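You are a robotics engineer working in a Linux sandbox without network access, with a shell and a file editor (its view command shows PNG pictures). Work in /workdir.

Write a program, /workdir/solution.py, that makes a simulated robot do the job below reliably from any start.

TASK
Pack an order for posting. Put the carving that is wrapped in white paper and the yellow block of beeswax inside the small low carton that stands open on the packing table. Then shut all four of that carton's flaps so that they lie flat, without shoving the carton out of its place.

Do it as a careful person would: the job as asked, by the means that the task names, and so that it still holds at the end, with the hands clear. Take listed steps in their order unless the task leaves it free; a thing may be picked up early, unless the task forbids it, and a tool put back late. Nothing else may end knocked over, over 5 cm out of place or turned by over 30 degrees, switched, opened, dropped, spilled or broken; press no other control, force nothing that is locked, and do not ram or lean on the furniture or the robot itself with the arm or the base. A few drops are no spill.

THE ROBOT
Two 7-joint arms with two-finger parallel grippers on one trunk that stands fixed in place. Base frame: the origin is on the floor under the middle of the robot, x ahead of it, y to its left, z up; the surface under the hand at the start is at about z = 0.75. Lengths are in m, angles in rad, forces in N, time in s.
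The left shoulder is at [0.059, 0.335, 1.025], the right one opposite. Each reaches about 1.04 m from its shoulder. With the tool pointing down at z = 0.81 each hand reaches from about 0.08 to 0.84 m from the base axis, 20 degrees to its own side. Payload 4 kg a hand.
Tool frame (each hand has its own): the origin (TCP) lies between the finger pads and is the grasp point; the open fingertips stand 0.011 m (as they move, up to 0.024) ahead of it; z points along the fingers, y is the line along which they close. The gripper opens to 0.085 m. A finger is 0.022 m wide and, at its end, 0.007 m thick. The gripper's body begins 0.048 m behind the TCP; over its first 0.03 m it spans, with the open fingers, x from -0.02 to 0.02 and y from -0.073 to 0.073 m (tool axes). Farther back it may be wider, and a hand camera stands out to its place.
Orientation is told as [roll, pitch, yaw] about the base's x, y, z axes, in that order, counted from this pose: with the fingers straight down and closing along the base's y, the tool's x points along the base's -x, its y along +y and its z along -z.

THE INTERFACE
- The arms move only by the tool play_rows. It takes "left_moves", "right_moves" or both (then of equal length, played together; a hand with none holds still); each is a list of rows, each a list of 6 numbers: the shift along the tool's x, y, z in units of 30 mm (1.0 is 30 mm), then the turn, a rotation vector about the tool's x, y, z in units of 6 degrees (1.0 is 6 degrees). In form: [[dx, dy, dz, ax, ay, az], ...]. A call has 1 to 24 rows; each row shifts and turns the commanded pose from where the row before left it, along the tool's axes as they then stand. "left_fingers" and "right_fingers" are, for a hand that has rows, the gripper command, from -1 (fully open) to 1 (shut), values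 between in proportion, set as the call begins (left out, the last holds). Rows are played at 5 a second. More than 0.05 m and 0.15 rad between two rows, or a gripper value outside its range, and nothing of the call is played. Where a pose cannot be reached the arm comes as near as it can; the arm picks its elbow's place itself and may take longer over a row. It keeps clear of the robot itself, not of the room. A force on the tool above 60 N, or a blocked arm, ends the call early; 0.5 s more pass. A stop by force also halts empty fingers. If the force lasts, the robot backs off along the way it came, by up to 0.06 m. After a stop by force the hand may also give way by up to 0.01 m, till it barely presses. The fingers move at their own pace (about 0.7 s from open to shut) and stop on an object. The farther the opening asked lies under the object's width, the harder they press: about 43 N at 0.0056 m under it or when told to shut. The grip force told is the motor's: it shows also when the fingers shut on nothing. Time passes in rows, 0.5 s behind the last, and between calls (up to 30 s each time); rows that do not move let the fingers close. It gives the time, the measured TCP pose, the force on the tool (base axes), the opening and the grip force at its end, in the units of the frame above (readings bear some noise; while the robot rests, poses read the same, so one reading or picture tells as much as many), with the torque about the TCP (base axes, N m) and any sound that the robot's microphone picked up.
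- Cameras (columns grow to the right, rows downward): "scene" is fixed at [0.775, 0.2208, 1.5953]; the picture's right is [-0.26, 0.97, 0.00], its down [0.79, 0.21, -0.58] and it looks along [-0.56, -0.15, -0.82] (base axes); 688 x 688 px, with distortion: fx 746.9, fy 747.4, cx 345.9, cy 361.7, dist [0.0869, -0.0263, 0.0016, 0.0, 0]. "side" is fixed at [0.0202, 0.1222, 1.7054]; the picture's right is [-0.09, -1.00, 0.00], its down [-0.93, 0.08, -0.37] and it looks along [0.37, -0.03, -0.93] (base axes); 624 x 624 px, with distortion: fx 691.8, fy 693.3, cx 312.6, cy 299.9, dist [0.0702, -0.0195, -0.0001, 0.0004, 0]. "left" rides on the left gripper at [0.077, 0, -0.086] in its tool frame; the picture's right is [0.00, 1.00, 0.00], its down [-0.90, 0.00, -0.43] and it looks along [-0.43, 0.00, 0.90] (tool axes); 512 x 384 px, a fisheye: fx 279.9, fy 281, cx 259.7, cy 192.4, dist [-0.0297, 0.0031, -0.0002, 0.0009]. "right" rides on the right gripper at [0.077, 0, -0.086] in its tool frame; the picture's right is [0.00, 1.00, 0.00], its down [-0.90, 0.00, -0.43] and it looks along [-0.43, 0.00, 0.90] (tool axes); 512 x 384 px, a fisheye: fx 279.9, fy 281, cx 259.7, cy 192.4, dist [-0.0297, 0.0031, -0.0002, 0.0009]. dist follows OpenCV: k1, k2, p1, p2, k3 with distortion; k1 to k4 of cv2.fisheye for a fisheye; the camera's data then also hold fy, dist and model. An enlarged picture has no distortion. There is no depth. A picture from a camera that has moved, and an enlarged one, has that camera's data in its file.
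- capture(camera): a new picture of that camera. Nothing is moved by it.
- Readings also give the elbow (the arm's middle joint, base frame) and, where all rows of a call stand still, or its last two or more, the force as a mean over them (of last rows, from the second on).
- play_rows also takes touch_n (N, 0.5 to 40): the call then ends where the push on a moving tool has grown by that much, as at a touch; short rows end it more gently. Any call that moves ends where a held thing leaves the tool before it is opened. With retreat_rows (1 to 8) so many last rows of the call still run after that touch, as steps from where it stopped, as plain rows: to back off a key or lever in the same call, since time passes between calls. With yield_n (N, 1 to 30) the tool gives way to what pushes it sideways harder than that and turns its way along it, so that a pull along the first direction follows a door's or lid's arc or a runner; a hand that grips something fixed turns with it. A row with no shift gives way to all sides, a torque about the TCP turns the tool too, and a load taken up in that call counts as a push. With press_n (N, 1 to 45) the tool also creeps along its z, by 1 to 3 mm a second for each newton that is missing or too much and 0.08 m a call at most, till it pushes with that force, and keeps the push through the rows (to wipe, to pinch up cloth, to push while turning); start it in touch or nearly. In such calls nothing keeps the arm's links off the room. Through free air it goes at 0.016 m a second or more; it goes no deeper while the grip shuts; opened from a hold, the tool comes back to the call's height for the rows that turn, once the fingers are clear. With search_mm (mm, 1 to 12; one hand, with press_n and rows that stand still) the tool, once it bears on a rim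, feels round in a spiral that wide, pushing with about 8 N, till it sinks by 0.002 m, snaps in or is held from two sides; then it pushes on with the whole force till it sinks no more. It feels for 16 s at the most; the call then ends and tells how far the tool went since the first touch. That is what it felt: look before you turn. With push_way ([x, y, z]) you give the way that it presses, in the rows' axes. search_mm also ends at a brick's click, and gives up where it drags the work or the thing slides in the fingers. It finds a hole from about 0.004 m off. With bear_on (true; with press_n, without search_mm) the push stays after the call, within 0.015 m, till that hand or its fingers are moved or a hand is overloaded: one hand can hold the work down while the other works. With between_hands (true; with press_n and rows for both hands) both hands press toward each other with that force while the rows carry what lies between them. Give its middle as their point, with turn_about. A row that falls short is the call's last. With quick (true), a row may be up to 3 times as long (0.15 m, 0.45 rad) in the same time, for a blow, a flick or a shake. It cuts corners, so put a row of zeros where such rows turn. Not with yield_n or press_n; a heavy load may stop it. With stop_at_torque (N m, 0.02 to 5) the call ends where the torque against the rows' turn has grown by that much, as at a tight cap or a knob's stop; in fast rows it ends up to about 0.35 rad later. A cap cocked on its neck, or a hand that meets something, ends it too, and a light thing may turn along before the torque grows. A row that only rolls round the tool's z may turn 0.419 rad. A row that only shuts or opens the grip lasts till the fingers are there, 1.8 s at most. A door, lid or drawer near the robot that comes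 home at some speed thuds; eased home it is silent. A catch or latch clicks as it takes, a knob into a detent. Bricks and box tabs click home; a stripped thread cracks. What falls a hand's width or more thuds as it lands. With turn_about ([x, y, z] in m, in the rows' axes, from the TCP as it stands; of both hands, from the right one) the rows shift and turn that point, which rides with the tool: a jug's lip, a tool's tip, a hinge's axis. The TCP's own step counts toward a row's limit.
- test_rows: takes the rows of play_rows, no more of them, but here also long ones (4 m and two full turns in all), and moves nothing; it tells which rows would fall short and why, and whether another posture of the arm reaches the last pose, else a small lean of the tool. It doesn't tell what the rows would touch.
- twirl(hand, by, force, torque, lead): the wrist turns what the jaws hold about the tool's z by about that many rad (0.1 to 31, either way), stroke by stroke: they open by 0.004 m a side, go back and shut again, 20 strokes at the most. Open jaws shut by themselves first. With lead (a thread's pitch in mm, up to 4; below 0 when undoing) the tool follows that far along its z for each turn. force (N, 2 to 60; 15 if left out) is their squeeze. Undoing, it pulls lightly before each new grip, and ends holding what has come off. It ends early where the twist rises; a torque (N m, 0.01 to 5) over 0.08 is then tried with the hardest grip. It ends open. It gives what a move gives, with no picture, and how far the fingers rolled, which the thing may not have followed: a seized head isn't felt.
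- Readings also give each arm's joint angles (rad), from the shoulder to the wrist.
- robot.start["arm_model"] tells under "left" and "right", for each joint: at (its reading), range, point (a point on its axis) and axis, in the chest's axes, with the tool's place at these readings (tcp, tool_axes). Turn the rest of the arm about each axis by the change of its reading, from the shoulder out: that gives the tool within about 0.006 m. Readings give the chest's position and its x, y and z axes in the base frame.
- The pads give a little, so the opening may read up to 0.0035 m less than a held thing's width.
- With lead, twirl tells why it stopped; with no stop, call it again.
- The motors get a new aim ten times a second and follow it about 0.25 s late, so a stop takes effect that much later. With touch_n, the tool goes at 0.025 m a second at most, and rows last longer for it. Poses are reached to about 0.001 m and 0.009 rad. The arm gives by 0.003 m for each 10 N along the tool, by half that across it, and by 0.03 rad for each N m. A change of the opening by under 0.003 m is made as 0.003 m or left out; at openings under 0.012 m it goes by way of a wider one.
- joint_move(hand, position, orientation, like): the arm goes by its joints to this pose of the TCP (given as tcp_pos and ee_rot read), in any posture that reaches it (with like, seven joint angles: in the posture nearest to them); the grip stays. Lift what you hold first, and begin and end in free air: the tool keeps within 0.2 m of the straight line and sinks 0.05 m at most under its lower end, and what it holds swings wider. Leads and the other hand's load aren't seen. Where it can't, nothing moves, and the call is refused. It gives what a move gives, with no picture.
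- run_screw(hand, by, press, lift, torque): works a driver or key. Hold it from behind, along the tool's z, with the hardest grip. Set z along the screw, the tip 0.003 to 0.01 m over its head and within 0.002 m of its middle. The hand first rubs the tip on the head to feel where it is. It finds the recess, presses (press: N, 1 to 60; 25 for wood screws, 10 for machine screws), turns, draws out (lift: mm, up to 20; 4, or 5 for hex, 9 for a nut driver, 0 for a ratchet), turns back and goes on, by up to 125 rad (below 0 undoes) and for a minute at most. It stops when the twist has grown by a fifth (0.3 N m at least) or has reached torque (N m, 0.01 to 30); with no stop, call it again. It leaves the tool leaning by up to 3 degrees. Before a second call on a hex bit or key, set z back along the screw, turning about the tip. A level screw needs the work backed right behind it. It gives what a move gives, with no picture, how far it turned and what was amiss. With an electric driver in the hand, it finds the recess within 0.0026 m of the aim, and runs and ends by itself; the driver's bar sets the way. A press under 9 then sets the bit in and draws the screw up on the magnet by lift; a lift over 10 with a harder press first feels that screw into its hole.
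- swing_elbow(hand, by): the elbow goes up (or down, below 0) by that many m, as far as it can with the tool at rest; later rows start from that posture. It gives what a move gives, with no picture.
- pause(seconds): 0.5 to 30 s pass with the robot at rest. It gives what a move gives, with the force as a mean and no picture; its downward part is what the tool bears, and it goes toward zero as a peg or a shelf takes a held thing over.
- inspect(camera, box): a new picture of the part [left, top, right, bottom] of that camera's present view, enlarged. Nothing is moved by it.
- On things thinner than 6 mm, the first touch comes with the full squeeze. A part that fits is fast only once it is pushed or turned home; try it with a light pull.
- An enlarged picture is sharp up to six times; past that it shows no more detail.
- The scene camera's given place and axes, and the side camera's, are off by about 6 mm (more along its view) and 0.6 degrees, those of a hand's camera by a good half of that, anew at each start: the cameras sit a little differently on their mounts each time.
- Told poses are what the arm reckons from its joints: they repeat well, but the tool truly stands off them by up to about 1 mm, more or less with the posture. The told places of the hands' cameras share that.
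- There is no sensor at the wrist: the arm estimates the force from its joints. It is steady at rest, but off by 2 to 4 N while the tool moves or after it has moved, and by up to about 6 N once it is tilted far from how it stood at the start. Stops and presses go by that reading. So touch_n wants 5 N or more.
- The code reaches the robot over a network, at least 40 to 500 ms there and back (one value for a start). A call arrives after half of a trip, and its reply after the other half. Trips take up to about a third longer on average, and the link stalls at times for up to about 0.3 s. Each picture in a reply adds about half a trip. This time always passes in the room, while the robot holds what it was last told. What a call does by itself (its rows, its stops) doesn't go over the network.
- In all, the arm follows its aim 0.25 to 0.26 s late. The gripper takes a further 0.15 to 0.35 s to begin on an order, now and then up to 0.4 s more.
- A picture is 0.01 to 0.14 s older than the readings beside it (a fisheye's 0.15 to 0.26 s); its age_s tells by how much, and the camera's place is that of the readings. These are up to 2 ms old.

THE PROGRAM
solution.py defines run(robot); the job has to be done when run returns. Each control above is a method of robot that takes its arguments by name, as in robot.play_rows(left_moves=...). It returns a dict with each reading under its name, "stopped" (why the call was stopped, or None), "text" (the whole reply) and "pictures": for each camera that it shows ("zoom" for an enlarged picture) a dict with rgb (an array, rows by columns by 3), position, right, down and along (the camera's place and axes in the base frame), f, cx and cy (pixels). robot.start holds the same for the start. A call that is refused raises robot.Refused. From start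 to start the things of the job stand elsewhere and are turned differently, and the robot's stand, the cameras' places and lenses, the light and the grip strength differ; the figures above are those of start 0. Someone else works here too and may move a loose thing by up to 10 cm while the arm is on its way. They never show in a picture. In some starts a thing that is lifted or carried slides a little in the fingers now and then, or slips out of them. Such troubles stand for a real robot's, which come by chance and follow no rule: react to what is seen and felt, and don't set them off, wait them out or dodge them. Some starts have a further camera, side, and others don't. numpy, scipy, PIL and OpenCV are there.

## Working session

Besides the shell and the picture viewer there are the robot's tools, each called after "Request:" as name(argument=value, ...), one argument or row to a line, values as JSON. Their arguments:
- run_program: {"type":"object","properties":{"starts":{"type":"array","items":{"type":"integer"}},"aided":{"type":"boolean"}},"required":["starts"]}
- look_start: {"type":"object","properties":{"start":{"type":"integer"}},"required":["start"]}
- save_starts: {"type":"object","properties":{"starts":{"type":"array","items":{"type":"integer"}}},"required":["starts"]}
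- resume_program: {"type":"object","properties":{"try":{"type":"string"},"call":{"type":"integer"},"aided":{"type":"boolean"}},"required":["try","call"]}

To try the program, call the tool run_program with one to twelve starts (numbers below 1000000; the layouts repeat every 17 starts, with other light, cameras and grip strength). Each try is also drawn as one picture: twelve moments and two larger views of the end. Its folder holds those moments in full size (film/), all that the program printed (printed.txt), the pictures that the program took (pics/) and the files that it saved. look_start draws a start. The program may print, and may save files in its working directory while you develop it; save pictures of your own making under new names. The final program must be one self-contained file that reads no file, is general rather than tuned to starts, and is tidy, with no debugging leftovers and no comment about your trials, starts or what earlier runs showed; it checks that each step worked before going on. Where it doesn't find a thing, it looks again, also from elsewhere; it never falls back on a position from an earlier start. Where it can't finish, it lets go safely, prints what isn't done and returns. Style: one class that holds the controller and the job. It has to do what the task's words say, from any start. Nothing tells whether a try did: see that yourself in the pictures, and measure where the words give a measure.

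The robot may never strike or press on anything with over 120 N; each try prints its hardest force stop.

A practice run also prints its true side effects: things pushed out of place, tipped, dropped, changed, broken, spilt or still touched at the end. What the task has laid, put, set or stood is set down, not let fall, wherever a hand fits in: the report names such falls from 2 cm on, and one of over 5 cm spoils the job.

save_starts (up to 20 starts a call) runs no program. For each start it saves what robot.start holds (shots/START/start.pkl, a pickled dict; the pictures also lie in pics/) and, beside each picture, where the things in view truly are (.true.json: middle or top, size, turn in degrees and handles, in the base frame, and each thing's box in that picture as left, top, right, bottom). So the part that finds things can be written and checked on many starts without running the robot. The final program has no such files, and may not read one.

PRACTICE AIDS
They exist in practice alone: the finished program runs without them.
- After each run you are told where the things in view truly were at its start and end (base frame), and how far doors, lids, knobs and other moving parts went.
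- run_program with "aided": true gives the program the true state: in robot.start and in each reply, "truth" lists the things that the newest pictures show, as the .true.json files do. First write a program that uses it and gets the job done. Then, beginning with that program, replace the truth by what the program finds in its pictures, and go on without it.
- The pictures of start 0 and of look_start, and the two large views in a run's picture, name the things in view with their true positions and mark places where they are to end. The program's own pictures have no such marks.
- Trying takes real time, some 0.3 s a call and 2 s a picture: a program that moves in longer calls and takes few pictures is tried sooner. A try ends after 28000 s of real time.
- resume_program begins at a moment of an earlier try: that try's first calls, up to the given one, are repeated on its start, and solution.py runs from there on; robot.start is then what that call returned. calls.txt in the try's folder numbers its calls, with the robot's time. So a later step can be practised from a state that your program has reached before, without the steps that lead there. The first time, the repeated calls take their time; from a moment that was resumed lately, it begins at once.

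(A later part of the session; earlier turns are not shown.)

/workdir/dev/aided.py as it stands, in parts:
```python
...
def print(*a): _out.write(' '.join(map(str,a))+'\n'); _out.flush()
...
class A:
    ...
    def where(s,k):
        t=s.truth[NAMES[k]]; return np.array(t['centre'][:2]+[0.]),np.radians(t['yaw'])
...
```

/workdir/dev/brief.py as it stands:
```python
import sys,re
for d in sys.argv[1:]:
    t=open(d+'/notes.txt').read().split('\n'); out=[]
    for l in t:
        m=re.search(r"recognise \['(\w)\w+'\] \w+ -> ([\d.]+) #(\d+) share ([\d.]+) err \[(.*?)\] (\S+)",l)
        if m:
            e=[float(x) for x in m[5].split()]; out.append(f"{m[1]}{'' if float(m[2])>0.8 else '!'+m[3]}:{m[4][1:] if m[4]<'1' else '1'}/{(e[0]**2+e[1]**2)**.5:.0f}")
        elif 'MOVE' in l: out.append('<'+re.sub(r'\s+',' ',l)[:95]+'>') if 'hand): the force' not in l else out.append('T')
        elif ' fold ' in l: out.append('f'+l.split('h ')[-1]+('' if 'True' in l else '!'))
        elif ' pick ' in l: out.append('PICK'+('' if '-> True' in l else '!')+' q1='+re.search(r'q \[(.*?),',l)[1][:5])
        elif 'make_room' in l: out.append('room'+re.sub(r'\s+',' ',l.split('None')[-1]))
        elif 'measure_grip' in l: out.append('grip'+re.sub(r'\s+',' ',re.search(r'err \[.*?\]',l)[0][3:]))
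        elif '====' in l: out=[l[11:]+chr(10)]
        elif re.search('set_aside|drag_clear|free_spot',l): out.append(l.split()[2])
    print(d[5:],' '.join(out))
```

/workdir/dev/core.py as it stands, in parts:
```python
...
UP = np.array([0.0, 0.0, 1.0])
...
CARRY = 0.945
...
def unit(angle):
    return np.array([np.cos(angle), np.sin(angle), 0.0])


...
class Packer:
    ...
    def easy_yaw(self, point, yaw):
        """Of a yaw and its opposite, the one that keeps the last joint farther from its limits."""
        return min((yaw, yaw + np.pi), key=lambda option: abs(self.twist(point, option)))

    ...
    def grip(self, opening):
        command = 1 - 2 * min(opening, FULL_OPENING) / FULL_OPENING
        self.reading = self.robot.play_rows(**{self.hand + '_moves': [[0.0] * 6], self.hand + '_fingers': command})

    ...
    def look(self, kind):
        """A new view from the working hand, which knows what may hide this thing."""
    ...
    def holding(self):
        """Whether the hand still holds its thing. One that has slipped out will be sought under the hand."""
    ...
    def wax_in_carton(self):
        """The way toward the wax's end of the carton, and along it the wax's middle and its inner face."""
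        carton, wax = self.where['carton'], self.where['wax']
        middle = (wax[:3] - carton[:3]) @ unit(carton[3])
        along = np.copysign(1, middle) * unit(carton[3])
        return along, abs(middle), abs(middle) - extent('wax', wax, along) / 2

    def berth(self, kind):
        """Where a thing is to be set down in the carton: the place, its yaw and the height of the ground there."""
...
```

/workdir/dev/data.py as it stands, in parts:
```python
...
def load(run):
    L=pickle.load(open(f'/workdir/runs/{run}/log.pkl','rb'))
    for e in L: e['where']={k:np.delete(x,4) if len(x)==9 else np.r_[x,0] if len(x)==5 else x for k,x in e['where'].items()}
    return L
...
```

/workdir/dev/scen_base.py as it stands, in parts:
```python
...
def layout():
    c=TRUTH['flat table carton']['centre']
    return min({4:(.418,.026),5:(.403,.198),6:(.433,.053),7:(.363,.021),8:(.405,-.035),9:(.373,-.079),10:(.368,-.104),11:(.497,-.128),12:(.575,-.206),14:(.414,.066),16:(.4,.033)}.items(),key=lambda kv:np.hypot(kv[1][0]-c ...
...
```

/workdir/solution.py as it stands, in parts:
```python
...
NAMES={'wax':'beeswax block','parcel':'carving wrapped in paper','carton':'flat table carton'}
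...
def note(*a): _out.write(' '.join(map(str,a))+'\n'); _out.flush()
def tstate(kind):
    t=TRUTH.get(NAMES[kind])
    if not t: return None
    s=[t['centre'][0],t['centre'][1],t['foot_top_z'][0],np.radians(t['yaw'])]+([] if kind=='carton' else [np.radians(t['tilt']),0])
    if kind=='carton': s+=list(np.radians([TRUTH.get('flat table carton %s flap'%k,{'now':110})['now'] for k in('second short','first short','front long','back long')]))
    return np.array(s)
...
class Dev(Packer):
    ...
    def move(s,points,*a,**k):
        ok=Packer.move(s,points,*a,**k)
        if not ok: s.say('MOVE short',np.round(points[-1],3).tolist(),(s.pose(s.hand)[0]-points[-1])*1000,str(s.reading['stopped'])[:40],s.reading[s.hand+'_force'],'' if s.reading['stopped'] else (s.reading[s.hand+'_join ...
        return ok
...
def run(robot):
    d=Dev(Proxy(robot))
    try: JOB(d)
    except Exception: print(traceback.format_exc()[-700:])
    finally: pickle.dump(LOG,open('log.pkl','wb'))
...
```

Request:
run_program(
  starts=[17,18,19,20,30,32],
  aided=true,
)

```text
start 17: the program ran to its end; ended at 200 s after 84 calls; force stops 0; side effects: none; picture: runs/016_start17/film.png
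truly, at the start (base frame, m): carving wrapped in paper middle [0.299, -0.065, 0.766], turned 88.0 degrees; flat table carton top [0.425, 0.07, 0.753], turned -3.0 degrees; beeswax block middle [0.438, 0.402, 0.762], turned 38.0 degrees; flat table carton first short flap middle [0.322, 0.075, 0.841], turned to 110.0 degrees (shut 0.0, open 110.0); flat table carton second short flap middle [0.528, 0.065, 0.841], turned to 110.0 degrees (shut 0.0, open 110.0); flat table carton front long flap middle [0.422, 0.012, 0.846], turned to 110.0 degrees (shut 0.0, open 110.0); flat table carton back long flap middle [0.428, 0.128, 0.846], turned to 110.0 degrees (shut 0.0, open 110.0); tall table carton back long flap middle [0.613, 0.341, 0.899], turned to -0.0 degrees (shut 0.0, open 110.0); tall table carton first short flap middle [0.62, 0.287, 0.894], turned to -0.0 degrees (shut 0.0, open 110.0); tall table carton second short flap middle [0.662, 0.365, 0.894], turned to -0.0 degrees (shut 0.0, open 110.0); tall table carton front long flap middle [0.669, 0.311, 0.899], turned to -0.0 degrees (shut 0.0, open 110.0); tall table carton middle [0.641, 0.326, 0.821], turned 61.0 degrees; flat table carton middle [0.425, 0.07, 0.783], turned -3.0 degrees; dark red pen middle [0.627, 0.113, 0.757], turned 78.0 degrees
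truly, at the end (base frame, m): carving wrapped in paper middle [0.451, 0.069, 0.77], turned 177.0 degrees; flat table carton top [0.425, 0.07, 0.753], turned -3.0 degrees; beeswax block middle [0.362, 0.073, 0.766], turned -92.0 degrees; flat table carton first short flap middle [0.354, 0.073, 0.818], turned to -0.0 degrees (shut 0.0, open 110.0); flat table carton second short flap middle [0.496, 0.066, 0.818], turned to -0.0 degrees (shut 0.0, open 110.0); flat table carton front long flap middle [0.424, 0.044, 0.823], turned to -0.0 degrees (shut 0.0, open 110.0); flat table carton back long flap middle [0.426, 0.096, 0.823], turned to -0.0 degrees (shut 0.0, open 110.0); tall table carton back long flap middle [0.613, 0.341, 0.899], turned to -0.0 degrees (shut 0.0, open 110.0); tall table carton first short flap middle [0.62, 0.287, 0.894], turned to -0.0 degrees (shut 0.0, open 110.0); tall table carton front long flap middle [0.669, 0.311, 0.899], turned to -0.0 degrees (shut 0.0, open 110.0); tall table carton middle [0.641, 0.326, 0.821], turned 61.0 degrees
truly, parts that move: flat table carton first short flap turns from 0 (shut) to 110 (open) degrees: 110 at the start, -0 to 110 on the way, -0 at the end; flat table carton second short flap turns from 0 (shut) to 110 (open) degrees: 110 at the start, -0 to 110 on the way, -0 at the end; flat table carton front long flap turns from 0 (shut) to 110 (open) degrees: 110 at the start, -0 to 148.3 on the way, -0 at the end; flat table carton back long flap turns from 0 (shut) to 110 (open) degrees: 110 at the start, -0 to 145.6 on the way, -0 at the end; tall table carton back long flap turns from 0 (shut) to 110 (open) degrees: -0 at the start, -0 to -0 on the way, -0 at the end; tall table carton first short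 flap turns from 0 (shut) to 110 (open) degrees: -0 at the start, -0 to -0 on the way, -0 at the end; tall table carton second short flap turns from 0 (shut) to 110 (open) degrees: -0 at the start, -0 to -0 on the way, -0 at the end; tall table carton front long flap turns from 0 (shut) to 110 (open) degrees: -0 at the start, -0 to -0 on the way, -0 at the end
The beeswax and the carving are in the carton, and its four flaps are shut.

start 18: the program ran to its end; ended at 184 s after 84 calls; force stops 0; side effects: none; picture: runs/016_start18/film.png
truly, at the start (base frame, m): carving wrapped in paper middle [0.57, -0.169, 0.766], turned 82.0 degrees; flat table carton top [0.427, 0.085, 0.753], turned -13.0 degrees; beeswax block middle [0.434, 0.475, 0.762], turned -44.0 degrees; flat table carton first short flap middle [0.326, 0.108, 0.841], turned to 110.0 degrees (shut 0.0, open 110.0); flat table carton second short flap middle [0.528, 0.062, 0.841], turned to 110.0 degrees (shut 0.0, open 110.0); flat table carton front long flap middle [0.414, 0.028, 0.846], turned to 110.0 degrees (shut 0.0, open 110.0); flat table carton back long flap middle [0.44, 0.142, 0.846], turned to 110.0 degrees (shut 0.0, open 110.0); tall table carton back long flap middle [0.663, 0.391, 0.899], turned to -0.0 degrees (shut 0.0, open 110.0); tall table carton first short flap middle [0.67, 0.337, 0.894], turned to -0.0 degrees (shut 0.0, open 110.0); tall table carton second short flap middle [0.712, 0.415, 0.894], turned to -0.0 degrees (shut 0.0, open 110.0); tall table carton front long flap middle [0.719, 0.361, 0.899], turned to -0.0 degrees (shut 0.0, open 110.0); flat table carton middle [0.427, 0.085, 0.783], turned -13.0 degrees; tall table carton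 middle [0.691, 0.376, 0.821], turned 61.0 degrees; dark red pen middle [0.677, 0.163, 0.757], turned 78.0 degrees
truly, at the end (base frame, m): carving wrapped in paper middle [0.452, 0.078, 0.77], turned -13.0 degrees; flat table carton top [0.427, 0.085, 0.753], turned -13.0 degrees; beeswax block middle [0.364, 0.099, 0.766], turned -103.0 degrees; flat table carton first short flap middle [0.358, 0.101, 0.818], turned to -0.0 degrees (shut 0.0, open 110.0); flat table carton second short flap middle [0.496, 0.069, 0.818], turned to -0.0 degrees (shut 0.0, open 110.0); flat table carton front long flap middle [0.421, 0.06, 0.823], turned to -0.0 degrees (shut 0.0, open 110.0); flat table carton back long flap middle [0.433, 0.11, 0.823], turned to -0.0 degrees (shut 0.0, open 110.0); tall table carton back long flap middle [0.663, 0.391, 0.899], turned to -0.0 degrees (shut 0.0, open 110.0); tall table carton second short flap middle [0.712, 0.415, 0.894], turned to -0.0 degrees (shut 0.0, open 110.0); tall table carton first short flap middle [0.67, 0.337, 0.894], turned to -0.0 degrees (shut 0.0, open 110.0); tall table carton front long flap middle [0.719, 0.361, 0.899], turned to -0.0 degrees (shut 0.0, open 110.0); tall table carton middle [0.691, 0.376, 0.821], turned 61.0 degrees
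truly, parts that move: flat table carton first short flap turns from 0 (shut) to 110 (open) degrees: 110 at the start, -0 to 110 on the way, -0 at the end; flat table carton second short flap turns from 0 (shut) to 110 (open) degrees: 110 at the start, -0 to 110 on the way, -0 at the end; flat table carton front long flap turns from 0 (shut) to 110 (open) degrees: 110 at the start, -0 to 154 on the way, -0 at the end; flat table carton back long flap turns from 0 (shut) to 110 (open) degrees: 110 at the start, -0 to 149.7 on the way, -0 at the end; tall table carton back long flap turns from 0 (shut) to 110 (open) degrees: -0 at the start, -0 to -0 on the way, -0 at the end; tall table carton first short flap turns from 0 (shut) to 110 (open) degrees: -0 at the start, -0 to -0 on the way, -0 at the end; tall table carton second short flap turns from 0 (shut) to 110 (open) degrees: -0 at the start, -0 to -0 on the way, -0 at the end; tall table carton front long flap turns from 0 (shut) to 110 (open) degrees: -0 at the start, -0 to -0 on the way, -0 at the end
The beeswax and the carving are in the carton, and its four flaps are shut.

start 19: the program ran to its end; ended at 192 s after 85 calls; force stops 0; side effects: none; picture: runs/016_start19/film.png
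truly, at the start (base frame, m): carving wrapped in paper middle [0.521, -0.233, 0.766], turned -91.0 degrees; flat table carton top [0.37, -0.005, 0.753], turned -22.0 degrees; beeswax block middle [0.442, 0.383, 0.762], turned 148.0 degrees; flat table carton first short flap middle [0.274, 0.033, 0.841], turned to 110.0 degrees (shut 0.0, open 110.0); flat table carton second short flap middle [0.466, -0.043, 0.841], turned to 110.0 degrees (shut 0.0, open 110.0); flat table carton front long flap middle [0.349, -0.059, 0.846], turned to 110.0 degrees (shut 0.0, open 110.0); flat table carton back long flap middle [0.391, 0.049, 0.846], turned to 110.0 degrees (shut 0.0, open 110.0); tall table carton first short flap middle [0.62, 0.337, 0.894], turned to -0.0 degrees (shut 0.0, open 110.0); tall table carton back long flap middle [0.613, 0.392, 0.899], turned to -0.0 degrees (shut 0.0, open 110.0); flat table carton middle [0.37, -0.005, 0.783], turned -22.0 degrees; tall table carton front long flap middle [0.669, 0.361, 0.899], turned to -0.0 degrees (shut 0.0, open 110.0); tall table carton second short flap middle [0.662, 0.416, 0.894], turned to -0.0 degrees (shut 0.0, open 110.0); dark red pen middle [0.627, 0.163, 0.757], turned 78.0 degrees; tall table carton middle [0.641, 0.376, 0.821], turned 62.0 degrees
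truly, at the end (base frame, m): carving wrapped in paper middle [0.395, -0.014, 0.77], turned 158.0 degrees; flat table carton top [0.37, -0.005, 0.753], turned -22.0 degrees; beeswax block middle [0.309, 0.019, 0.766], turned 69.0 degrees; flat table carton first short flap middle [0.304, 0.021, 0.818], turned to -0.0 degrees (shut 0.0, open 110.0); flat table carton second short flap middle [0.436, -0.031, 0.818], turned to -0.0 degrees (shut 0.0, open 110.0); flat table carton front long flap middle [0.361, -0.029, 0.823], turned to -0.0 degrees (shut 0.0, open 110.0); flat table carton back long flap middle [0.38, 0.019, 0.823], turned to -0.0 degrees (shut 0.0, open 110.0); tall table carton back long flap middle [0.613, 0.392, 0.899], turned to -0.0 degrees (shut 0.0, open 110.0); tall table carton second short flap middle [0.662, 0.416, 0.894], turned to -0.0 degrees (shut 0.0, open 110.0); tall table carton first short flap middle [0.62, 0.337, 0.894], turned to -0.0 degrees (shut 0.0, open 110.0); tall table carton front long flap middle [0.669, 0.361, 0.899], turned to -0.0 degrees (shut 0.0, open 110.0); tall table carton middle [0.641, 0.376, 0.821], turned 62.0 degrees
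truly, parts that move: flat table carton first short flap turns from 0 (shut) to 110 (open) degrees: 110 at the start, -0 to 110 on the way, -0 at the end; flat table carton second short flap turns from 0 (shut) to 110 (open) degrees: 110 at the start, -0 to 110 on the way, -0 at the end; flat table carton front long flap turns from 0 (shut) to 110 (open) degrees: 110 at the start, -0 to 151.6 on the way, -0 at the end; flat table carton back long flap turns from 0 (shut) to 110 (open) degrees: 110 at the start, -0 to 153.8 on the way, -0 at the end; tall table carton first short flap turns from 0 (shut) to 110 (open) degrees: -0 at the start, -0 to -0 on the way, -0 at the end; tall table carton back long flap turns from 0 (shut) to 110 (open) degrees: -0 at the start, -0 to -0 on the way, -0 at the end; tall table carton front long flap turns from 0 (shut) to 110 (open) degrees: -0 at the start, -0 to -0 on the way, -0 at the end; tall table carton second short flap turns from 0 (shut) to 110 (open) degrees: -0 at the start, -0 to -0 on the way, -0 at the end
The beeswax and the carving are in the carton, and its four flaps are shut.

start 20: the program ran to its end; ended at 190 s after 85 calls; force stops 0; side effects: none; picture: runs/016_start20/film.png
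truly, at the start (base frame, m): carving wrapped in paper middle [0.366, -0.318, 0.766], turned 16.0 degrees; flat table carton top [0.407, -0.064, 0.753], turned -146.0 degrees; beeswax block middle [0.309, 0.285, 0.762], turned 106.0 degrees; flat table carton first short flap middle [0.492, -0.006, 0.841], turned to 110.0 degrees (shut 0.0, open 110.0); flat table carton second short flap middle [0.322, -0.122, 0.841], turned to 110.0 degrees (shut 0.0, open 110.0); flat table carton front long flap middle [0.374, -0.016, 0.846], turned to 110.0 degrees (shut 0.0, open 110.0); flat table carton back long flap middle [0.44, -0.112, 0.846], turned to 110.0 degrees (shut 0.0, open 110.0); flat table carton middle [0.407, -0.064, 0.783], turned -146.0 degrees; tall table carton first short flap middle [0.67, 0.287, 0.894], turned to -0.0 degrees (shut 0.0, open 110.0); tall table carton back long flap middle [0.663, 0.342, 0.899], turned to -0.0 degrees (shut 0.0, open 110.0); tall table carton front long flap middle [0.719, 0.311, 0.899], turned to -0.0 degrees (shut 0.0, open 110.0); tall table carton second short flap middle [0.712, 0.366, 0.894], turned to -0.0 degrees (shut 0.0, open 110.0); dark red pen middle [0.677, 0.113, 0.757], turned 78.0 degrees; pale pink wrapping sheet middle [0.732, -0.43, 0.755], its own corners [[0.853, -0.498, 0.751], [0.843, -0.342, 0.763], [0.613, -0.361, 0.758], [0.623, -0.515, 0.756]], 100% lying open; tall table carton middle [0.691, 0.326, 0.821], turned 62.0 degrees; pale pink wrapping sheet middle [0.754, -0.46, 0.764], its own corners [[0.819, -0.585, 0.764], [0.845, -0.356, 0.776], [0.688, -0.338, 0.781], [0.663, -0.565, 0.75]], 100% lying open
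truly, at the end (base frame, m): carving wrapped in paper middle [0.426, -0.05, 0.77], turned 34.0 degrees; flat table carton top [0.407, -0.063, 0.753], turned -146.0 degrees; beeswax block middle [0.351, -0.101, 0.766], turned 125.0 degrees; flat table carton first short flap middle [0.465, -0.023, 0.818], turned to -0.0 degrees (shut 0.0, open 110.0); flat table carton second short flap middle [0.348, -0.104, 0.818], turned to -0.0 degrees (shut 0.0, open 110.0); flat table carton front long flap middle [0.392, -0.042, 0.823], turned to -0.0 degrees (shut 0.0, open 110.0); flat table carton back long flap middle [0.421, -0.085, 0.823], turned to -0.0 degrees (shut 0.0, open 110.0); tall table carton back long flap middle [0.663, 0.342, 0.899], turned to -0.0 degrees (shut 0.0, open 110.0); tall table carton first short flap middle [0.67, 0.287, 0.894], turned to -0.0 degrees (shut 0.0, open 110.0); tall table carton front long flap middle [0.719, 0.311, 0.899], turned to -0.0 degrees (shut 0.0, open 110.0)
truly, parts that move: flat table carton first short flap turns from 0 (shut) to 110 (open) degrees: 110 at the start, -0 to 110 on the way, -0 at the end; flat table carton second short flap turns from 0 (shut) to 110 (open) degrees: 110 at the start, -0 to 110 on the way, -0 at the end; flat table carton front long flap turns from 0 (shut) to 110 (open) degrees: 110 at the start, -0 to 154 on the way, -0 at the end; flat table carton back long flap turns from 0 (shut) to 110 (open) degrees: 110 at the start, -0 to 152.8 on the way, -0 at the end; tall table carton first short flap turns from 0 (shut) to 110 (open) degrees: -0 at the start, -0 to -0 on the way, -0 at the end; tall table carton back long flap turns from 0 (shut) to 110 (open) degrees: -0 at the start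, -0 to -0 on the way, -0 at the end; tall table carton front long flap turns from 0 (shut) to 110 (open) degrees: -0 at the start, -0 to -0 on the way, -0 at the end; tall table carton second short flap turns from 0 (shut) to 110 (open) degrees: -0 at the start, -0 to -0 on the way, -0 at the end
The beeswax and the carving are in the carton, and its four flaps are shut.

start 30: the program ran to its end; ended at 281 s after 138 calls; force stops 0; side effects: none; picture: runs/016_start30/film.png
truly, at the start (base frame, m): carving wrapped in paper middle [0.534, -0.461, 0.766], turned -124.0 degrees; flat table carton top [0.554, -0.144, 0.753], turned 90.0 degrees; beeswax block middle [0.591, 0.366, 0.762], turned -61.0 degrees; flat table carton first short flap middle [0.554, -0.247, 0.841], turned to 110.0 degrees (shut 0.0, open 110.0); flat table carton second short flap middle [0.554, -0.041, 0.841], turned to 110.0 degrees (shut 0.0, open 110.0); flat table carton front long flap middle [0.612, -0.144, 0.846], turned to 110.0 degrees (shut 0.0, open 110.0); flat table carton back long flap middle [0.496, -0.144, 0.846], turned to 110.0 degrees (shut 0.0, open 110.0); flat table carton middle [0.554, -0.144, 0.783], turned 90.0 degrees; pale pink wrapping sheet middle [0.782, -0.43, 0.755], its own corners [[0.903, -0.499, 0.751], [0.893, -0.343, 0.763], [0.662, -0.361, 0.758], [0.672, -0.515, 0.756]], 100% lying open; pale pink wrapping sheet middle [0.804, -0.461, 0.764], its own corners [[0.869, -0.585, 0.764], [0.895, -0.357, 0.776], [0.738, -0.338, 0.781], [0.713, -0.565, 0.75]], 100% lying open; tall table carton first short flap middle [0.72, 0.287, 0.894], turned to -0.0 degrees (shut 0.0, open 110.0)
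truly, at the end (base frame, m): carving wrapped in paper middle [0.553, -0.171, 0.77], turned -91.0 degrees; flat table carton top [0.554, -0.144, 0.753], turned 90.0 degrees; beeswax block middle [0.555, -0.08, 0.766], turned -1.0 degrees; flat table carton first short flap middle [0.554, -0.215, 0.818], turned to -0.0 degrees (shut 0.0, open 110.0); flat table carton second short flap middle [0.554, -0.073, 0.818], turned to -0.0 degrees (shut 0.0, open 110.0); flat table carton front long flap middle [0.58, -0.144, 0.823], turned to -0.0 degrees (shut 0.0, open 110.0); flat table carton back long flap middle [0.528, -0.144, 0.823], turned to -0.0 degrees (shut 0.0, open 110.0); tall table carton back long flap middle [0.713, 0.341, 0.899], turned to -0.0 degrees (shut 0.0, open 110.0); tall table carton second short flap middle [0.762, 0.365, 0.894], turned to -0.0 degrees (shut 0.0, open 110.0); tall table carton first short flap middle [0.72, 0.287, 0.894], turned to -0.0 degrees (shut 0.0, open 110.0)
truly, parts that move: flat table carton first short flap turns from 0 (shut) to 110 (open) degrees: 110 at the start, -0 to 110 on the way, -0 at the end; flat table carton second short flap turns from 0 (shut) to 110 (open) degrees: 110 at the start, -0 to 110 on the way, -0 at the end; flat table carton front long flap turns from 0 (shut) to 110 (open) degrees: 110 at the start, -0 to 154 on the way, -0 at the end; flat table carton back long flap turns from 0 (shut) to 110 (open) degrees: 110 at the start, -0 to 155 on the way, -0 at the end; tall table carton first short flap turns from 0 (shut) to 110 (open) degrees: -0 at the start, -0 to -0 on the way, -0 at the end; tall table carton back long flap turns from 0 (shut) to 110 (open) degrees: -0 at the start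, -0 to -0 on the way, -0 at the end; tall table carton second short flap turns from 0 (shut) to 110 (open) degrees: -0 at the start, -0 to -0 on the way, -0 at the end; tall table carton front long flap turns from 0 (shut) to 110 (open) degrees: -0 at the start, -0 to -0 on the way, -0 at the end
The beeswax and the carving are in the carton, and its four flaps are shut.

start 32: the program ran to its end; ended at 192 s after 85 calls; force stops 0; side effects: none; picture: runs/016_start32/film.png
truly, at the start (base frame, m): carving wrapped in paper middle [0.389, -0.315, 0.766], turned -161.0 degrees; flat table carton top [0.331, -0.122, 0.753], turned 95.0 degrees; beeswax block middle [0.359, 0.081, 0.762], turned 11.0 degrees; flat table carton first short flap middle [0.34, -0.225, 0.841], turned to 110.0 degrees (shut 0.0, open 110.0); flat table carton second short flap middle [0.322, -0.019, 0.841], turned to 110.0 degrees (shut 0.0, open 110.0); flat table carton front long flap middle [0.389, -0.117, 0.846], turned to 110.0 degrees (shut 0.0, open 110.0); flat table carton back long flap middle [0.273, -0.127, 0.846], turned to 110.0 degrees (shut 0.0, open 110.0); flat table carton middle [0.331, -0.122, 0.783], turned 95.0 degrees; tall table carton first short flap middle [0.67, 0.237, 0.894], turned to -0.0 degrees (shut 0.0, open 110.0)
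truly, at the end (base frame, m): carving wrapped in paper middle [0.333, -0.143, 0.77], turned -84.0 degrees; flat table carton top [0.331, -0.122, 0.753], turned 95.0 degrees; beeswax block middle [0.325, -0.057, 0.766], turned 5.0 degrees; flat table carton first short flap middle [0.337, -0.193, 0.818], turned to -0.0 degrees (shut 0.0, open 110.0); flat table carton second short flap middle [0.325, -0.051, 0.818], turned to -0.0 degrees (shut 0.0, open 110.0); flat table carton front long flap middle [0.357, -0.12, 0.823], turned to -0.0 degrees (shut 0.0, open 110.0); flat table carton back long flap middle [0.305, -0.124, 0.823], turned to -0.0 degrees (shut 0.0, open 110.0); tall table carton back long flap middle [0.663, 0.292, 0.899], turned to -0.0 degrees (shut 0.0, open 110.0)
truly, parts that move: flat table carton first short flap turns from 0 (shut) to 110 (open) degrees: 110 at the start, -0 to 110 on the way, -0 at the end; flat table carton second short flap turns from 0 (shut) to 110 (open) degrees: 110 at the start, -0 to 110 on the way, -0 at the end; flat table carton front long flap turns from 0 (shut) to 110 (open) degrees: 110 at the start, -0 to 150 on the way, -0 at the end; flat table carton back long flap turns from 0 (shut) to 110 (open) degrees: 110 at the start, -0 to 153.9 on the way, -0 at the end; tall table carton first short flap turns from 0 (shut) to 110 (open) degrees: -0 at the start, -0 to -0 on the way, -0 at the end; tall table carton back long flap turns from 0 (shut) to 110 (open) degrees: -0 at the start, -0 to -0 on the way, -0 at the end; tall table carton second short flap turns from 0 (shut) to 110 (open) degrees: -0 at the start, -0 to -0 on the way, -0 at the end; tall table carton front long flap turns from 0 (shut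) to 110 (open) degrees: -0 at the start, -0 to -0 on the way, -0 at the end
The beeswax and the carving are in the carton, and its four flaps are shut.
```

```bash
cd /workdir; python3 dev/brief.py runs/016_*
```

```text
016_start17 c!7:.78/2 w:.95/1 w:1/1 PICK q1=-0.46 grip [-0.9 0.8 1.9] w:.85/2 w:.85/2 room [62.9 37.5] c!14:.71/2 p:.95/1 p:.99/1 PICK q1=0.876 grip [0.6 0.7 0.5] p:.88/1 c:.81/1 T f1.4 T f1.4 T f1.3 T f1.2
016_start18 c:.95/2 w:1/2 w:1/1 PICK q1=-0.84 grip [-0.3 1.4 1.3] w:.90/1 w:.93/1 room [64.4 39.3] c:.50/3 p:.98/2 p:.97/2 PICK q1=0.045 grip [ 2.1 -0.2 0.3] p:.88/3 c:.73/1 T f1.9 T f2.0 T f1.8 T f2.0
016_start19 c:.95/3 w:1/2 w:1/1 PICK q1=-0.71 grip [-1.2 -1.8 1.2] w:.89/2 w:.92/2 room [65.1 39.5] c:.96/6 p:.97/2 p:.98/1 PICK q1=-0.07 grip [-0.1 0.6 1. ] p:.88/1 c:.94/2 T f2.1 T f1.9 T f1.7 T f1.9
016_start20 c:.91/4 w:1/1 w:1/1 PICK q1=-0.81 grip [0.2 1.1 1.4] w:.92/1 w:.83/0 room [67.5 42.2] c:.43/3 p:1/1 p:.94/1 PICK q1=-0.38 grip [0.9 1.1 1.7] p:1/1 c:.26/2 T f1.9 T f1.9 T f1.6 T f1.6
016_start30 c:.94/3 w:.98/2 w:.95/0 < 18 48.5 MOVE short [0.591, 0.366, 0.945] [ -0.3 0.3 -39.2] stopped in row 4 (left hand): the h> PICK! q1=-0.24 c:.99/1 w:.96/2 w:.97/1 < 31 72.4 MOVE short [0.588, 0.364, 0.945] [ 0.2 -0.2 -15.4] stopped in row 5 (left hand): the h> PICK! q1=-0.23 c:.99/1 w:.98/2 w:1/1 PICK q1=-0.24 < 45 98.3 MOVE short [0.555, -0.118, 0.945] [ 13.2 192.2 0. ] stopped in row 8 (left hand): the > c:1/1 w!17:1/2 w:.95/1 w:1/1 < 59 121.3 MOVE short [0.572, 0.135, 0.945] [-0.5 0.1 -0.1] stopped in row 6 (left hand): the he> PICK! q1=0.26 c:.95/1 w:.91/2 w:1/1 PICK q1=0.265 grip [-1.3 -0.5 1.3] w:.94/2 w:.94/1 room [65.1 39.5] c:.82/2 p:1/0 p:.90/2 PICK q1=-0.43 grip [-0.3 -1. 1.4] p:.98/1 c:.98/2 T f1.7 T f1.5 T f1.3 T f1.4
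016_start32 c:.90/3 w:1/1 w:1/2 PICK q1=0.272 grip [-1.3 0.4 1.2] w:.89/1 w:.85/1 room [65.4 40.3] c:.64/6 p:1/2 p:.92/2 PICK q1=-0.50 grip [ 0.2 -4.1 2.1] p:1/1 c:.60/2 T f2.0 T f1.8 T f1.7 T f1.6
```

View /workdir/runs/016_start30/film.png

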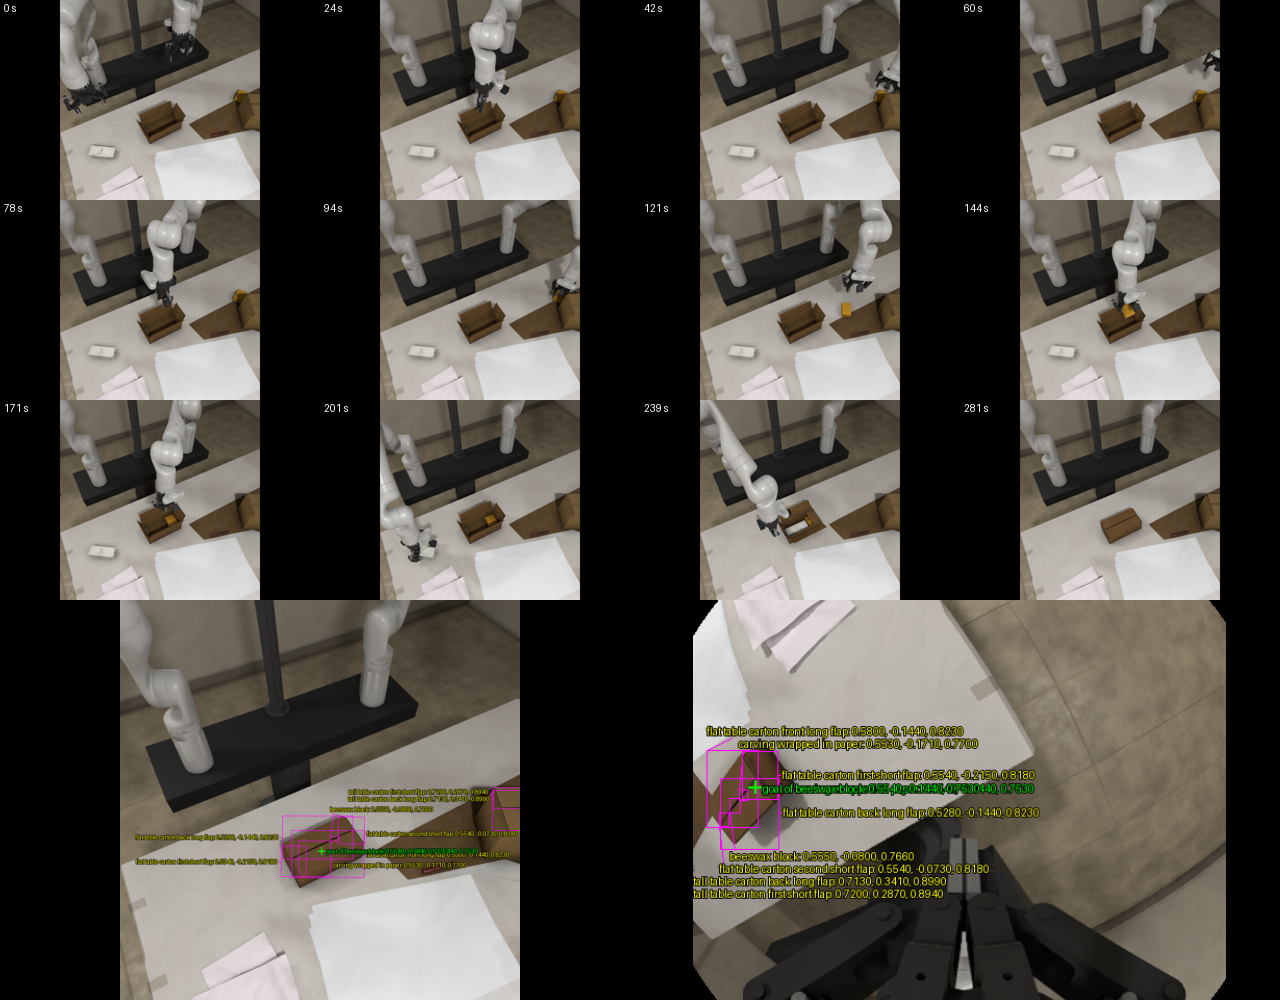

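```bash
cd /workdir; sed -n 1,45p runs/016_start30/notes.txt | cut -c1-220; sed -n 10,22p runs/016_start30/calls.txt | cut -c1-260; ls runs/016_start30
```

```text
  9  29.4   recognise ['carton'] left -> 0.9401330947875977 #7 share 0.94 err [ 2.  -2.6  0. ] -0.2 tilt 0 flaps [112. 110. 110. 110.] true [110. 110. 110. 110.]
  9  29.4  measure_carton [] left -> None err [ 0.1 -0.9  0. ] -0.3 tilt 0 flaps [110. 111. 110. 110.] true [110. 110. 110. 110.] mount [ 2.  -0.4 -1.5  0.1  1.8  0.6]
 11  34.6   recognise ['wax'] left -> 0.9823822379112244 #8 share 0.98 err [ 0.9 -1.7  0. ] -0.5 tilt 0
 11  34.6  locate ['wax'] left -> None 
 11  34.6   choose_grasp ['wax'] left -> (np.float64(0.0), np.float64(2.0688043251117887)) 
 15  41.9   recognise ['wax'] left -> 0.9562437534332275 #9 share 0.95 err [-0.1 -0.3  0. ] -0.3 tilt 0
 18  48.5   MOVE short [0.591, 0.366, 0.945] [ -0.3   0.3 -39.2] stopped in row 4 (left hand): the held t [-0.2, 0.4, -0.9] 
 20  50.9  pick ['wax'] left -> False None w 0.0416 q [-0.244, 0.627, -0.307, 1.34, 0.192, 1.199, 0.993]
 22  54.4    recognise ['carton'] left -> 0.9913942217826843 #10 share 0.99 err [ 0.6 -0.7  0. ] -0.3 tilt 0 flaps [112. 110. 110. 111.] true [110. 110. 110. 110.]
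 22  54.4   locate ['carton'] left -> None 
 22  54.4  measure_carton [] left -> None err [ 0.6 -0.7  0. ] -0.3 tilt 0 flaps [112. 110. 110. 111.] true [110. 110. 110. 110.] mount [ 2.  -0.4 -1.5  0.1  1.8  0.6]
 24  58.1   recognise ['wax'] left -> 0.9687819480895996 #11 share 0.96 err [ 0.6 -1.6  0. ] -0.7 tilt 0
 24  58.1  locate ['wax'] left -> None 
 24  58.1   choose_grasp ['wax'] left -> (np.float64(0.0), np.float64(2.0648111455531994)) 
 28  65.6   recognise ['wax'] left -> 0.9628472924232483 #12 share 0.97 err [-0.7 -0.1  0. ] -0.7 tilt 0
 31  72.4   MOVE short [0.588, 0.364, 0.945] [  0.2  -0.2 -15.4] stopped in row 5 (left hand): the held t [0.2, -0.3, 0.0] 
 33  74.8  pick ['wax'] left -> False None w 0.0431 q [-0.239, 0.625, -0.307, 1.344, 0.195, 1.203, 0.991]
 35  78.3    recognise ['carton'] left -> 0.9853588938713074 #13 share 0.99 err [ 0.6 -0.8  0. ] -0.3 tilt 0 flaps [112. 110. 110. 111.] true [110. 110. 110. 110.]
 35  78.3   locate ['carton'] left -> None 
 35  78.3  measure_carton [] left -> None err [ 0.6 -0.8  0. ] -0.3 tilt 0 flaps [112. 110. 110. 111.] true [110. 110. 110. 110.] mount [ 2.  -0.4 -1.5  0.1  1.8  0.6]
 37  81.9   recognise ['wax'] left -> 0.9848484992980957 #14 share 0.98 err [ 1.2 -1.4  0. ] -0.3 tilt 0
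 37  81.9  locate ['wax'] left -> None 
 37  81.9   choose_grasp ['wax'] left -> (np.float64(0.0), np.float64(2.036048038335939)) 
 41  89.1   recognise ['wax'] left -> 0.9968982934951782 #15 share 1.00 err [-0.4 -0.6  0. ] -0.4 tilt 0
 44  96.2  pick ['wax'] left -> True ('wax', np.float64(0.0), np.float64(0.026000000000000023)) w 0.05 q [-0.243, 0.623, -0.314, 1.347, 0.194, 1.203, 1.019]
 45  98.3   MOVE short [0.555, -0.118, 0.945] [ 13.2 192.2   0. ] stopped in row 8 (left hand): the held t [0.1, 1.0, 0.1] 
 46  99.7  put_in ['wax'] left -> None 
 48 102.4    recognise ['carton'] left -> 0.9957576990127563 #16 share 1.00 err [-0.  -1.1  0. ] -0.3 tilt 0 flaps [112. 110. 110. 110.] true [110. 110. 110. 110.]
 48 102.4   locate ['carton'] left -> None 
 48 102.4  measure_carton [] left -> None err [-0.  -1.1  0. ] -0.3 tilt 0 flaps [112. 110. 110. 110.] true [110. 110. 110. 110.] mount [ 2.  -0.4 -1.5  0.1  1.8  0.6]
 50 105.2   recognise ['wax'] left -> 0.0 #17 share 1.00 err [ 1.7 -0.   0. ] -0.9 tilt 0
 52 106.7   recognise ['wax'] left -> 0.939393937587738 #18 share 0.95 err [ 0.7 -0.3  0. ] -0.4 tilt 0
 52 106.7  locate ['wax'] left -> None 
 52 106.7   choose_grasp ['wax'] left -> (np.float64(0.0), np.float64(2.5238831915545683)) 
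 56 114.1   recognise ['wax'] left -> 1.0 #19 share 1.00 err [-1.1 -0.3  0. ] -0.3 tilt 0
 59 121.3   MOVE short [0.572, 0.135, 0.945] [-0.5  0.1 -0.1] stopped in row 6 (left hand): the held t [0.4, 0.0, -0.4] 
 60 122.7  pick ['wax'] left -> False None w 0.0488 q [0.26, 0.654, -0.187, 1.271, 0.12, 1.229, 0.162]
 62 125.0    recognise ['carton'] left -> 0.950326144695282 #20 share 0.95 err [-0.1 -1.4  0. ] -0.3 tilt 0 flaps [111. 110. 110. 110.] true [110. 110. 110. 110.]
 62 125.0   locate ['carton'] left -> None 
 62 125.0  measure_carton [] left -> None err [-0.1 -1.4  0. ] -0.3 tilt 0 flaps [111. 110. 110. 110.] true [110. 110. 110. 110.] mount [ 2.  -0.4 -1.5  0.1  1.8  0.6]
 64 127.7   recognise ['wax'] left -> 0.8787878751754761 #21 share 0.91 err [ 0.7 -1.4  0. ] -0.7 tilt 0
 64 127.7  locate ['wax'] left -> None 
 64 127.7   choose_grasp ['wax'] left -> (np.float64(0.0), np.float64(2.518888927422021)) 
 68 135.0   recognise ['wax'] left -> 1.0 #22 share 1.00 err [-0.7 -0.5  0. ] -0.6 tilt 0
 71 142.1  pick ['wax'] left -> True ('wax', np.float64(0.0), np.float64(0.026000000000000023)) w 0.05 q [0.265, 0.656, -0.182, 1.265, 0.115, 1.23, 0.171]
10 34.6 s play_rows
11 34.7 s capture
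12 35.9 s play_rows
13 36.9 s play_rows
14 41.9 s play_rows
15 41.9 s capture
16 45.3 s play_rows
17 47.2 s play_rows
18 48.5 s play_rows
19 49.9 s play_rows
20 50.9 s play_rows
21 54.4 s play_rows
22 54.5 s capture
calls.txt
film
film.png
log.pkl
notes.txt
pics
printed.txt
solution.py
```

```bash
cd /workdir; python3 - <<'E'
import pickle,glob
for d in sorted(glob.glob('runs/016_*'))+['runs/009_start8']:
    L=pickle.load(open(d+'/log.pkl','rb'))
    for e in L:
        if e.get('held'):
            r=e['read']; c=e['cam']
            print(d,e['held'][0],r.get(c+'_gripper_force'),r.get(c+'_width'),r.get(c+'_force'))
E
grep -l "the held t" runs/*/notes.txt; grep -c "the held t" runs/*/notes.txt | grep -v ":0"
```

```text
runs/016_start17 wax 34.6 0.05 [2.2, -1.9, 1.0]
runs/016_start17 parcel 34.8 0.05 [-0.6, -0.7, -0.9]
runs/016_start18 wax 22.2 0.0499 [1.5, 2.1, -2.2]
runs/016_start18 parcel 21.8 0.0499 [-0.2, -1.1, 0.5]
runs/016_start19 wax 42.5 0.0499 [2.8, 0.2, -2.3]
runs/016_start19 parcel 42.9 0.0499 [-1.3, 0.6, -1.6]
runs/016_start20 wax 26.3 0.05 [1.2, 1.2, -1.4]
runs/016_start20 parcel 26.5 0.05 [-2.0, 0.4, -1.3]
runs/016_start30 wax 22.8 0.05 [0.0, 0.7, -1.5]
runs/016_start30 parcel 22.9 0.05 [1.2, -0.8, 1.2]
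runs/016_start32 wax 34.3 0.05 [0.9, 1.5, -0.3]
runs/016_start32 parcel 34.7 0.05 [-0.1, -1.4, 0.0]
runs/009_start8 wax 25.8 0.0519 [-0.2, -0.7, -0.5]
runs/009_start8 parcel 26.1 0.0499 [0.3, -1.6, -1.1]
runs/007_start15/notes.txt
runs/009_start8/notes.txt
runs/016_start30/notes.txt
runs/007_start15/notes.txt:1
runs/009_start8/notes.txt:1
runs/016_start30/notes.txt:4
```

```bash
cd /workdir; grep -B2 -A3 "the held t" runs/007_start15/notes.txt runs/009_start8/notes.txt | cut -c1-250; python3 - <<'E'
import pickle
L=pickle.load(open('/workdir/runs/016_start30/log.pkl','rb'))
for i,e in enumerate(L[:24]):
    t=e['truth'].get('beeswax block')
    print(i,e['tag'],e['read']['t'],t and (t['centre'],t['yaw'],t['tilt'],t.get('size')))
E
```

```text
runs/007_start15/notes.txt- 75.4 around_parcel right [([0.326, -0.054, 0.766], 5.0, 0), ([0.389, -0.315, 0.766], -161.0, 0), ([0.331, -0.121, 0.783], 95.0, 0)] [110.0, 110.0, 110.0, 110.0] ([0.3886, -0.3145, 0.7857], 0.0745, -0.941)
runs/007_start15/notes.txt- 77.4 grip_parcel  right [([0.326, -0.054, 0.766], 5.0, 0), ([0.389, -0.315, 0.766], -161.0, 0), ([0.331, -0.121, 0.783], 95.0, 0)] [110.0, 110.0, 110.0, 110.0] ([0.3886, -0.3146, 0.786], 0.0502, -0.942)
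runs/007_start15/notes.txt:  STOP stopped in row 4 (right hand): the held thing left the tool; the comma
runs/007_start15/notes.txt-  OFF right [ 0.389 -0.315  0.925] [ 0.1 -0.2  0.2] 0.002 [ 0.002 -0.007  0.   ] [2.14, -0.771, 1.511, 2.089, 0.831, 1.241, -0.653]
runs/007_start15/notes.txt- 79.0 lift_parcel  right [([0.326, -0.054, 0.766], 5.0, 0), ([0.383, -0.299, 0.766], -158.0, 0), ([0.331, -0.121, 0.783], 95.0, 0)] [110.0, 110.0, 110.0, 110.0] ([0.3891, -0.3152, 0.9252], 0.038, -0.653)
runs/007_start15/notes.txt-  LOST
--
runs/009_start8/notes.txt- 10  33.3   choose_grasp ['wax'] left -> (np.float64(0.0), np.float64(1.9799482474975723)) 
runs/009_start8/notes.txt- 14  40.9   recognise ['wax'] left -> True #9 share 1.00 err [-0.5  0.   0. ] 0.4 tilt 0
runs/009_start8/notes.txt: 17  48.3   MOVE short [0.271, 0.368, 0.935] [ 0.1  0.6 -9.1] stopped in row 4 (left hand): the held t [1.0, 0.5, 0.0] 
runs/009_start8/notes.txt- 19  51.0  pick ['wax'] left -> False None w 0.0403 q [-1.138, 0.18, -1.068, 2.187, 0.162, 1.045, 1.126]
runs/009_start8/notes.txt- 21  54.2    recognise ['carton'] left -> True #10 share 0.92 err [-1.1 -0.7  0. ] 0.6 tilt 0 flaps [112. 110. 110. 109.] true [110. 110. 110. 110.]
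runs/009_start8/notes.txt- 21  54.2   locate ['carton'] left -> None 
0 start 0.0 ([0.591, 0.366, 0.762], -61.0, 0, [0.08, 0.05, 0.025])
1 start 0.0 ([0.591, 0.366, 0.762], -61.0, 0, [0.08, 0.05, 0.025])
2 start 0.0 ([0.591, 0.366, 0.762], -61.0, 0, [0.08, 0.05, 0.025])
3 start 0.0 ([0.591, 0.366, 0.762], -61.0, 0, [0.08, 0.05, 0.025])
4 start 15.6 ([0.591, 0.366, 0.762], -61.0, 0, [0.08, 0.05, 0.025])
5 start 15.6 ([0.591, 0.366, 0.762], -61.0, 0, [0.08, 0.05, 0.025])
6 measure_carton 23.9 ([0.591, 0.366, 0.762], -61.0, 0, [0.08, 0.05, 0.025])
7 measure_carton 29.4 ([0.591, 0.366, 0.762], -61.0, 0, [0.08, 0.05, 0.025])
8 locate_wax 34.6 ([0.591, 0.366, 0.762], -61.0, 0, [0.08, 0.05, 0.025])
9 pick_wax 41.9 ([0.591, 0.366, 0.762], -61.0, 0, [0.08, 0.05, 0.025])
10 locate_carton 54.4 ([0.589, 0.364, 0.762], -61.0, 0, [0.08, 0.05, 0.025])
11 locate_wax 58.1 ([0.589, 0.364, 0.762], -61.0, 0, [0.08, 0.05, 0.025])
12 pick_wax 65.6 ([0.589, 0.364, 0.762], -61.0, 0, [0.08, 0.05, 0.025])
13 locate_carton 78.3 ([0.587, 0.362, 0.762], -63.0, 0, [0.08, 0.05, 0.025])
14 locate_wax 81.9 ([0.587, 0.362, 0.762], -63.0, 0, [0.08, 0.05, 0.025])
15 pick_wax 89.1 ([0.587, 0.362, 0.762], -63.0, 0, [0.08, 0.05, 0.025])
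16 locate_carton 102.4 ([0.573, 0.135, 0.762], -35.0, 0, [0.08, 0.05, 0.025])
17 locate_wax 105.2 ([0.573, 0.135, 0.762], -35.0, 0, [0.08, 0.05, 0.025])
18 locate_wax 106.7 ([0.573, 0.135, 0.762], -35.0, 0, [0.08, 0.05, 0.025])
19 pick_wax 114.1 ([0.573, 0.135, 0.762], -35.0, 0, [0.08, 0.05, 0.025])
20 locate_carton 125.0 ([0.573, 0.134, 0.762], -35.0, 0, [0.08, 0.05, 0.025])
21 locate_wax 127.7 ([0.573, 0.134, 0.762], -35.0, 0, [0.08, 0.05, 0.025])
22 pick_wax 135.0 ([0.573, 0.134, 0.762], -35.0, 0, [0.08, 0.05, 0.025])
23 put_in_wax 144.2 ([0.555, -0.119, 0.931], 0.0, 0, [0.08, 0.05, 0.025])
```

```bash
cd /workdir; cat > dev/scen_drop.py <<'E'
exec(open('/workdir/dev/scen_base.py').read())
# layout -> kind, along, across, yaw offset (deg)
CASES={4:('wax',0,0.022,0),5:('wax',0.0,0.01,40),6:('wax',0,0,90),7:('parcel',0.03,0,0),8:('parcel',0,0.025,20),9:('wax',0.045,0,0),10:('parcel',-0.025,0,0),14:('parcel',0,0,50),16:('wax',0,-0.03,60)}
def JOB(d):
    kind,a,b,dy=CASES[layout()]; done=[]
    orig=Dev.put_in
    def put_in(s,k):
        if k!=kind or done: return orig(s,k)
        done.append(1)
        place,yaw,_=s.berth(k); c=s.where['carton']
        along=s.wax_in_carton()[0] if k=='parcel' else np.sign((place-c[:3])@unit(c[3]))*unit(c[3])
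        place=place+a*along+b*np.cross(UP,along); yaw=s.easy_yaw(place,yaw+np.radians(dy))
        s.move([place+CARRY*UP],yaw); s.grip(0.06); s.grip(0); s.holding(); s.look('carton')
        note('DROPPED',{k:(TRUTH[n]['centre'],TRUTH[n]['yaw'],TRUTH[n]['tilt']) for k,n in NAMES.items()},np.degrees(tstate('carton')[4:]))
    Dev.put_in=put_in
    d.run()
E
cp dev/scen_drop.py solution.py
```

```text
(no output)
```

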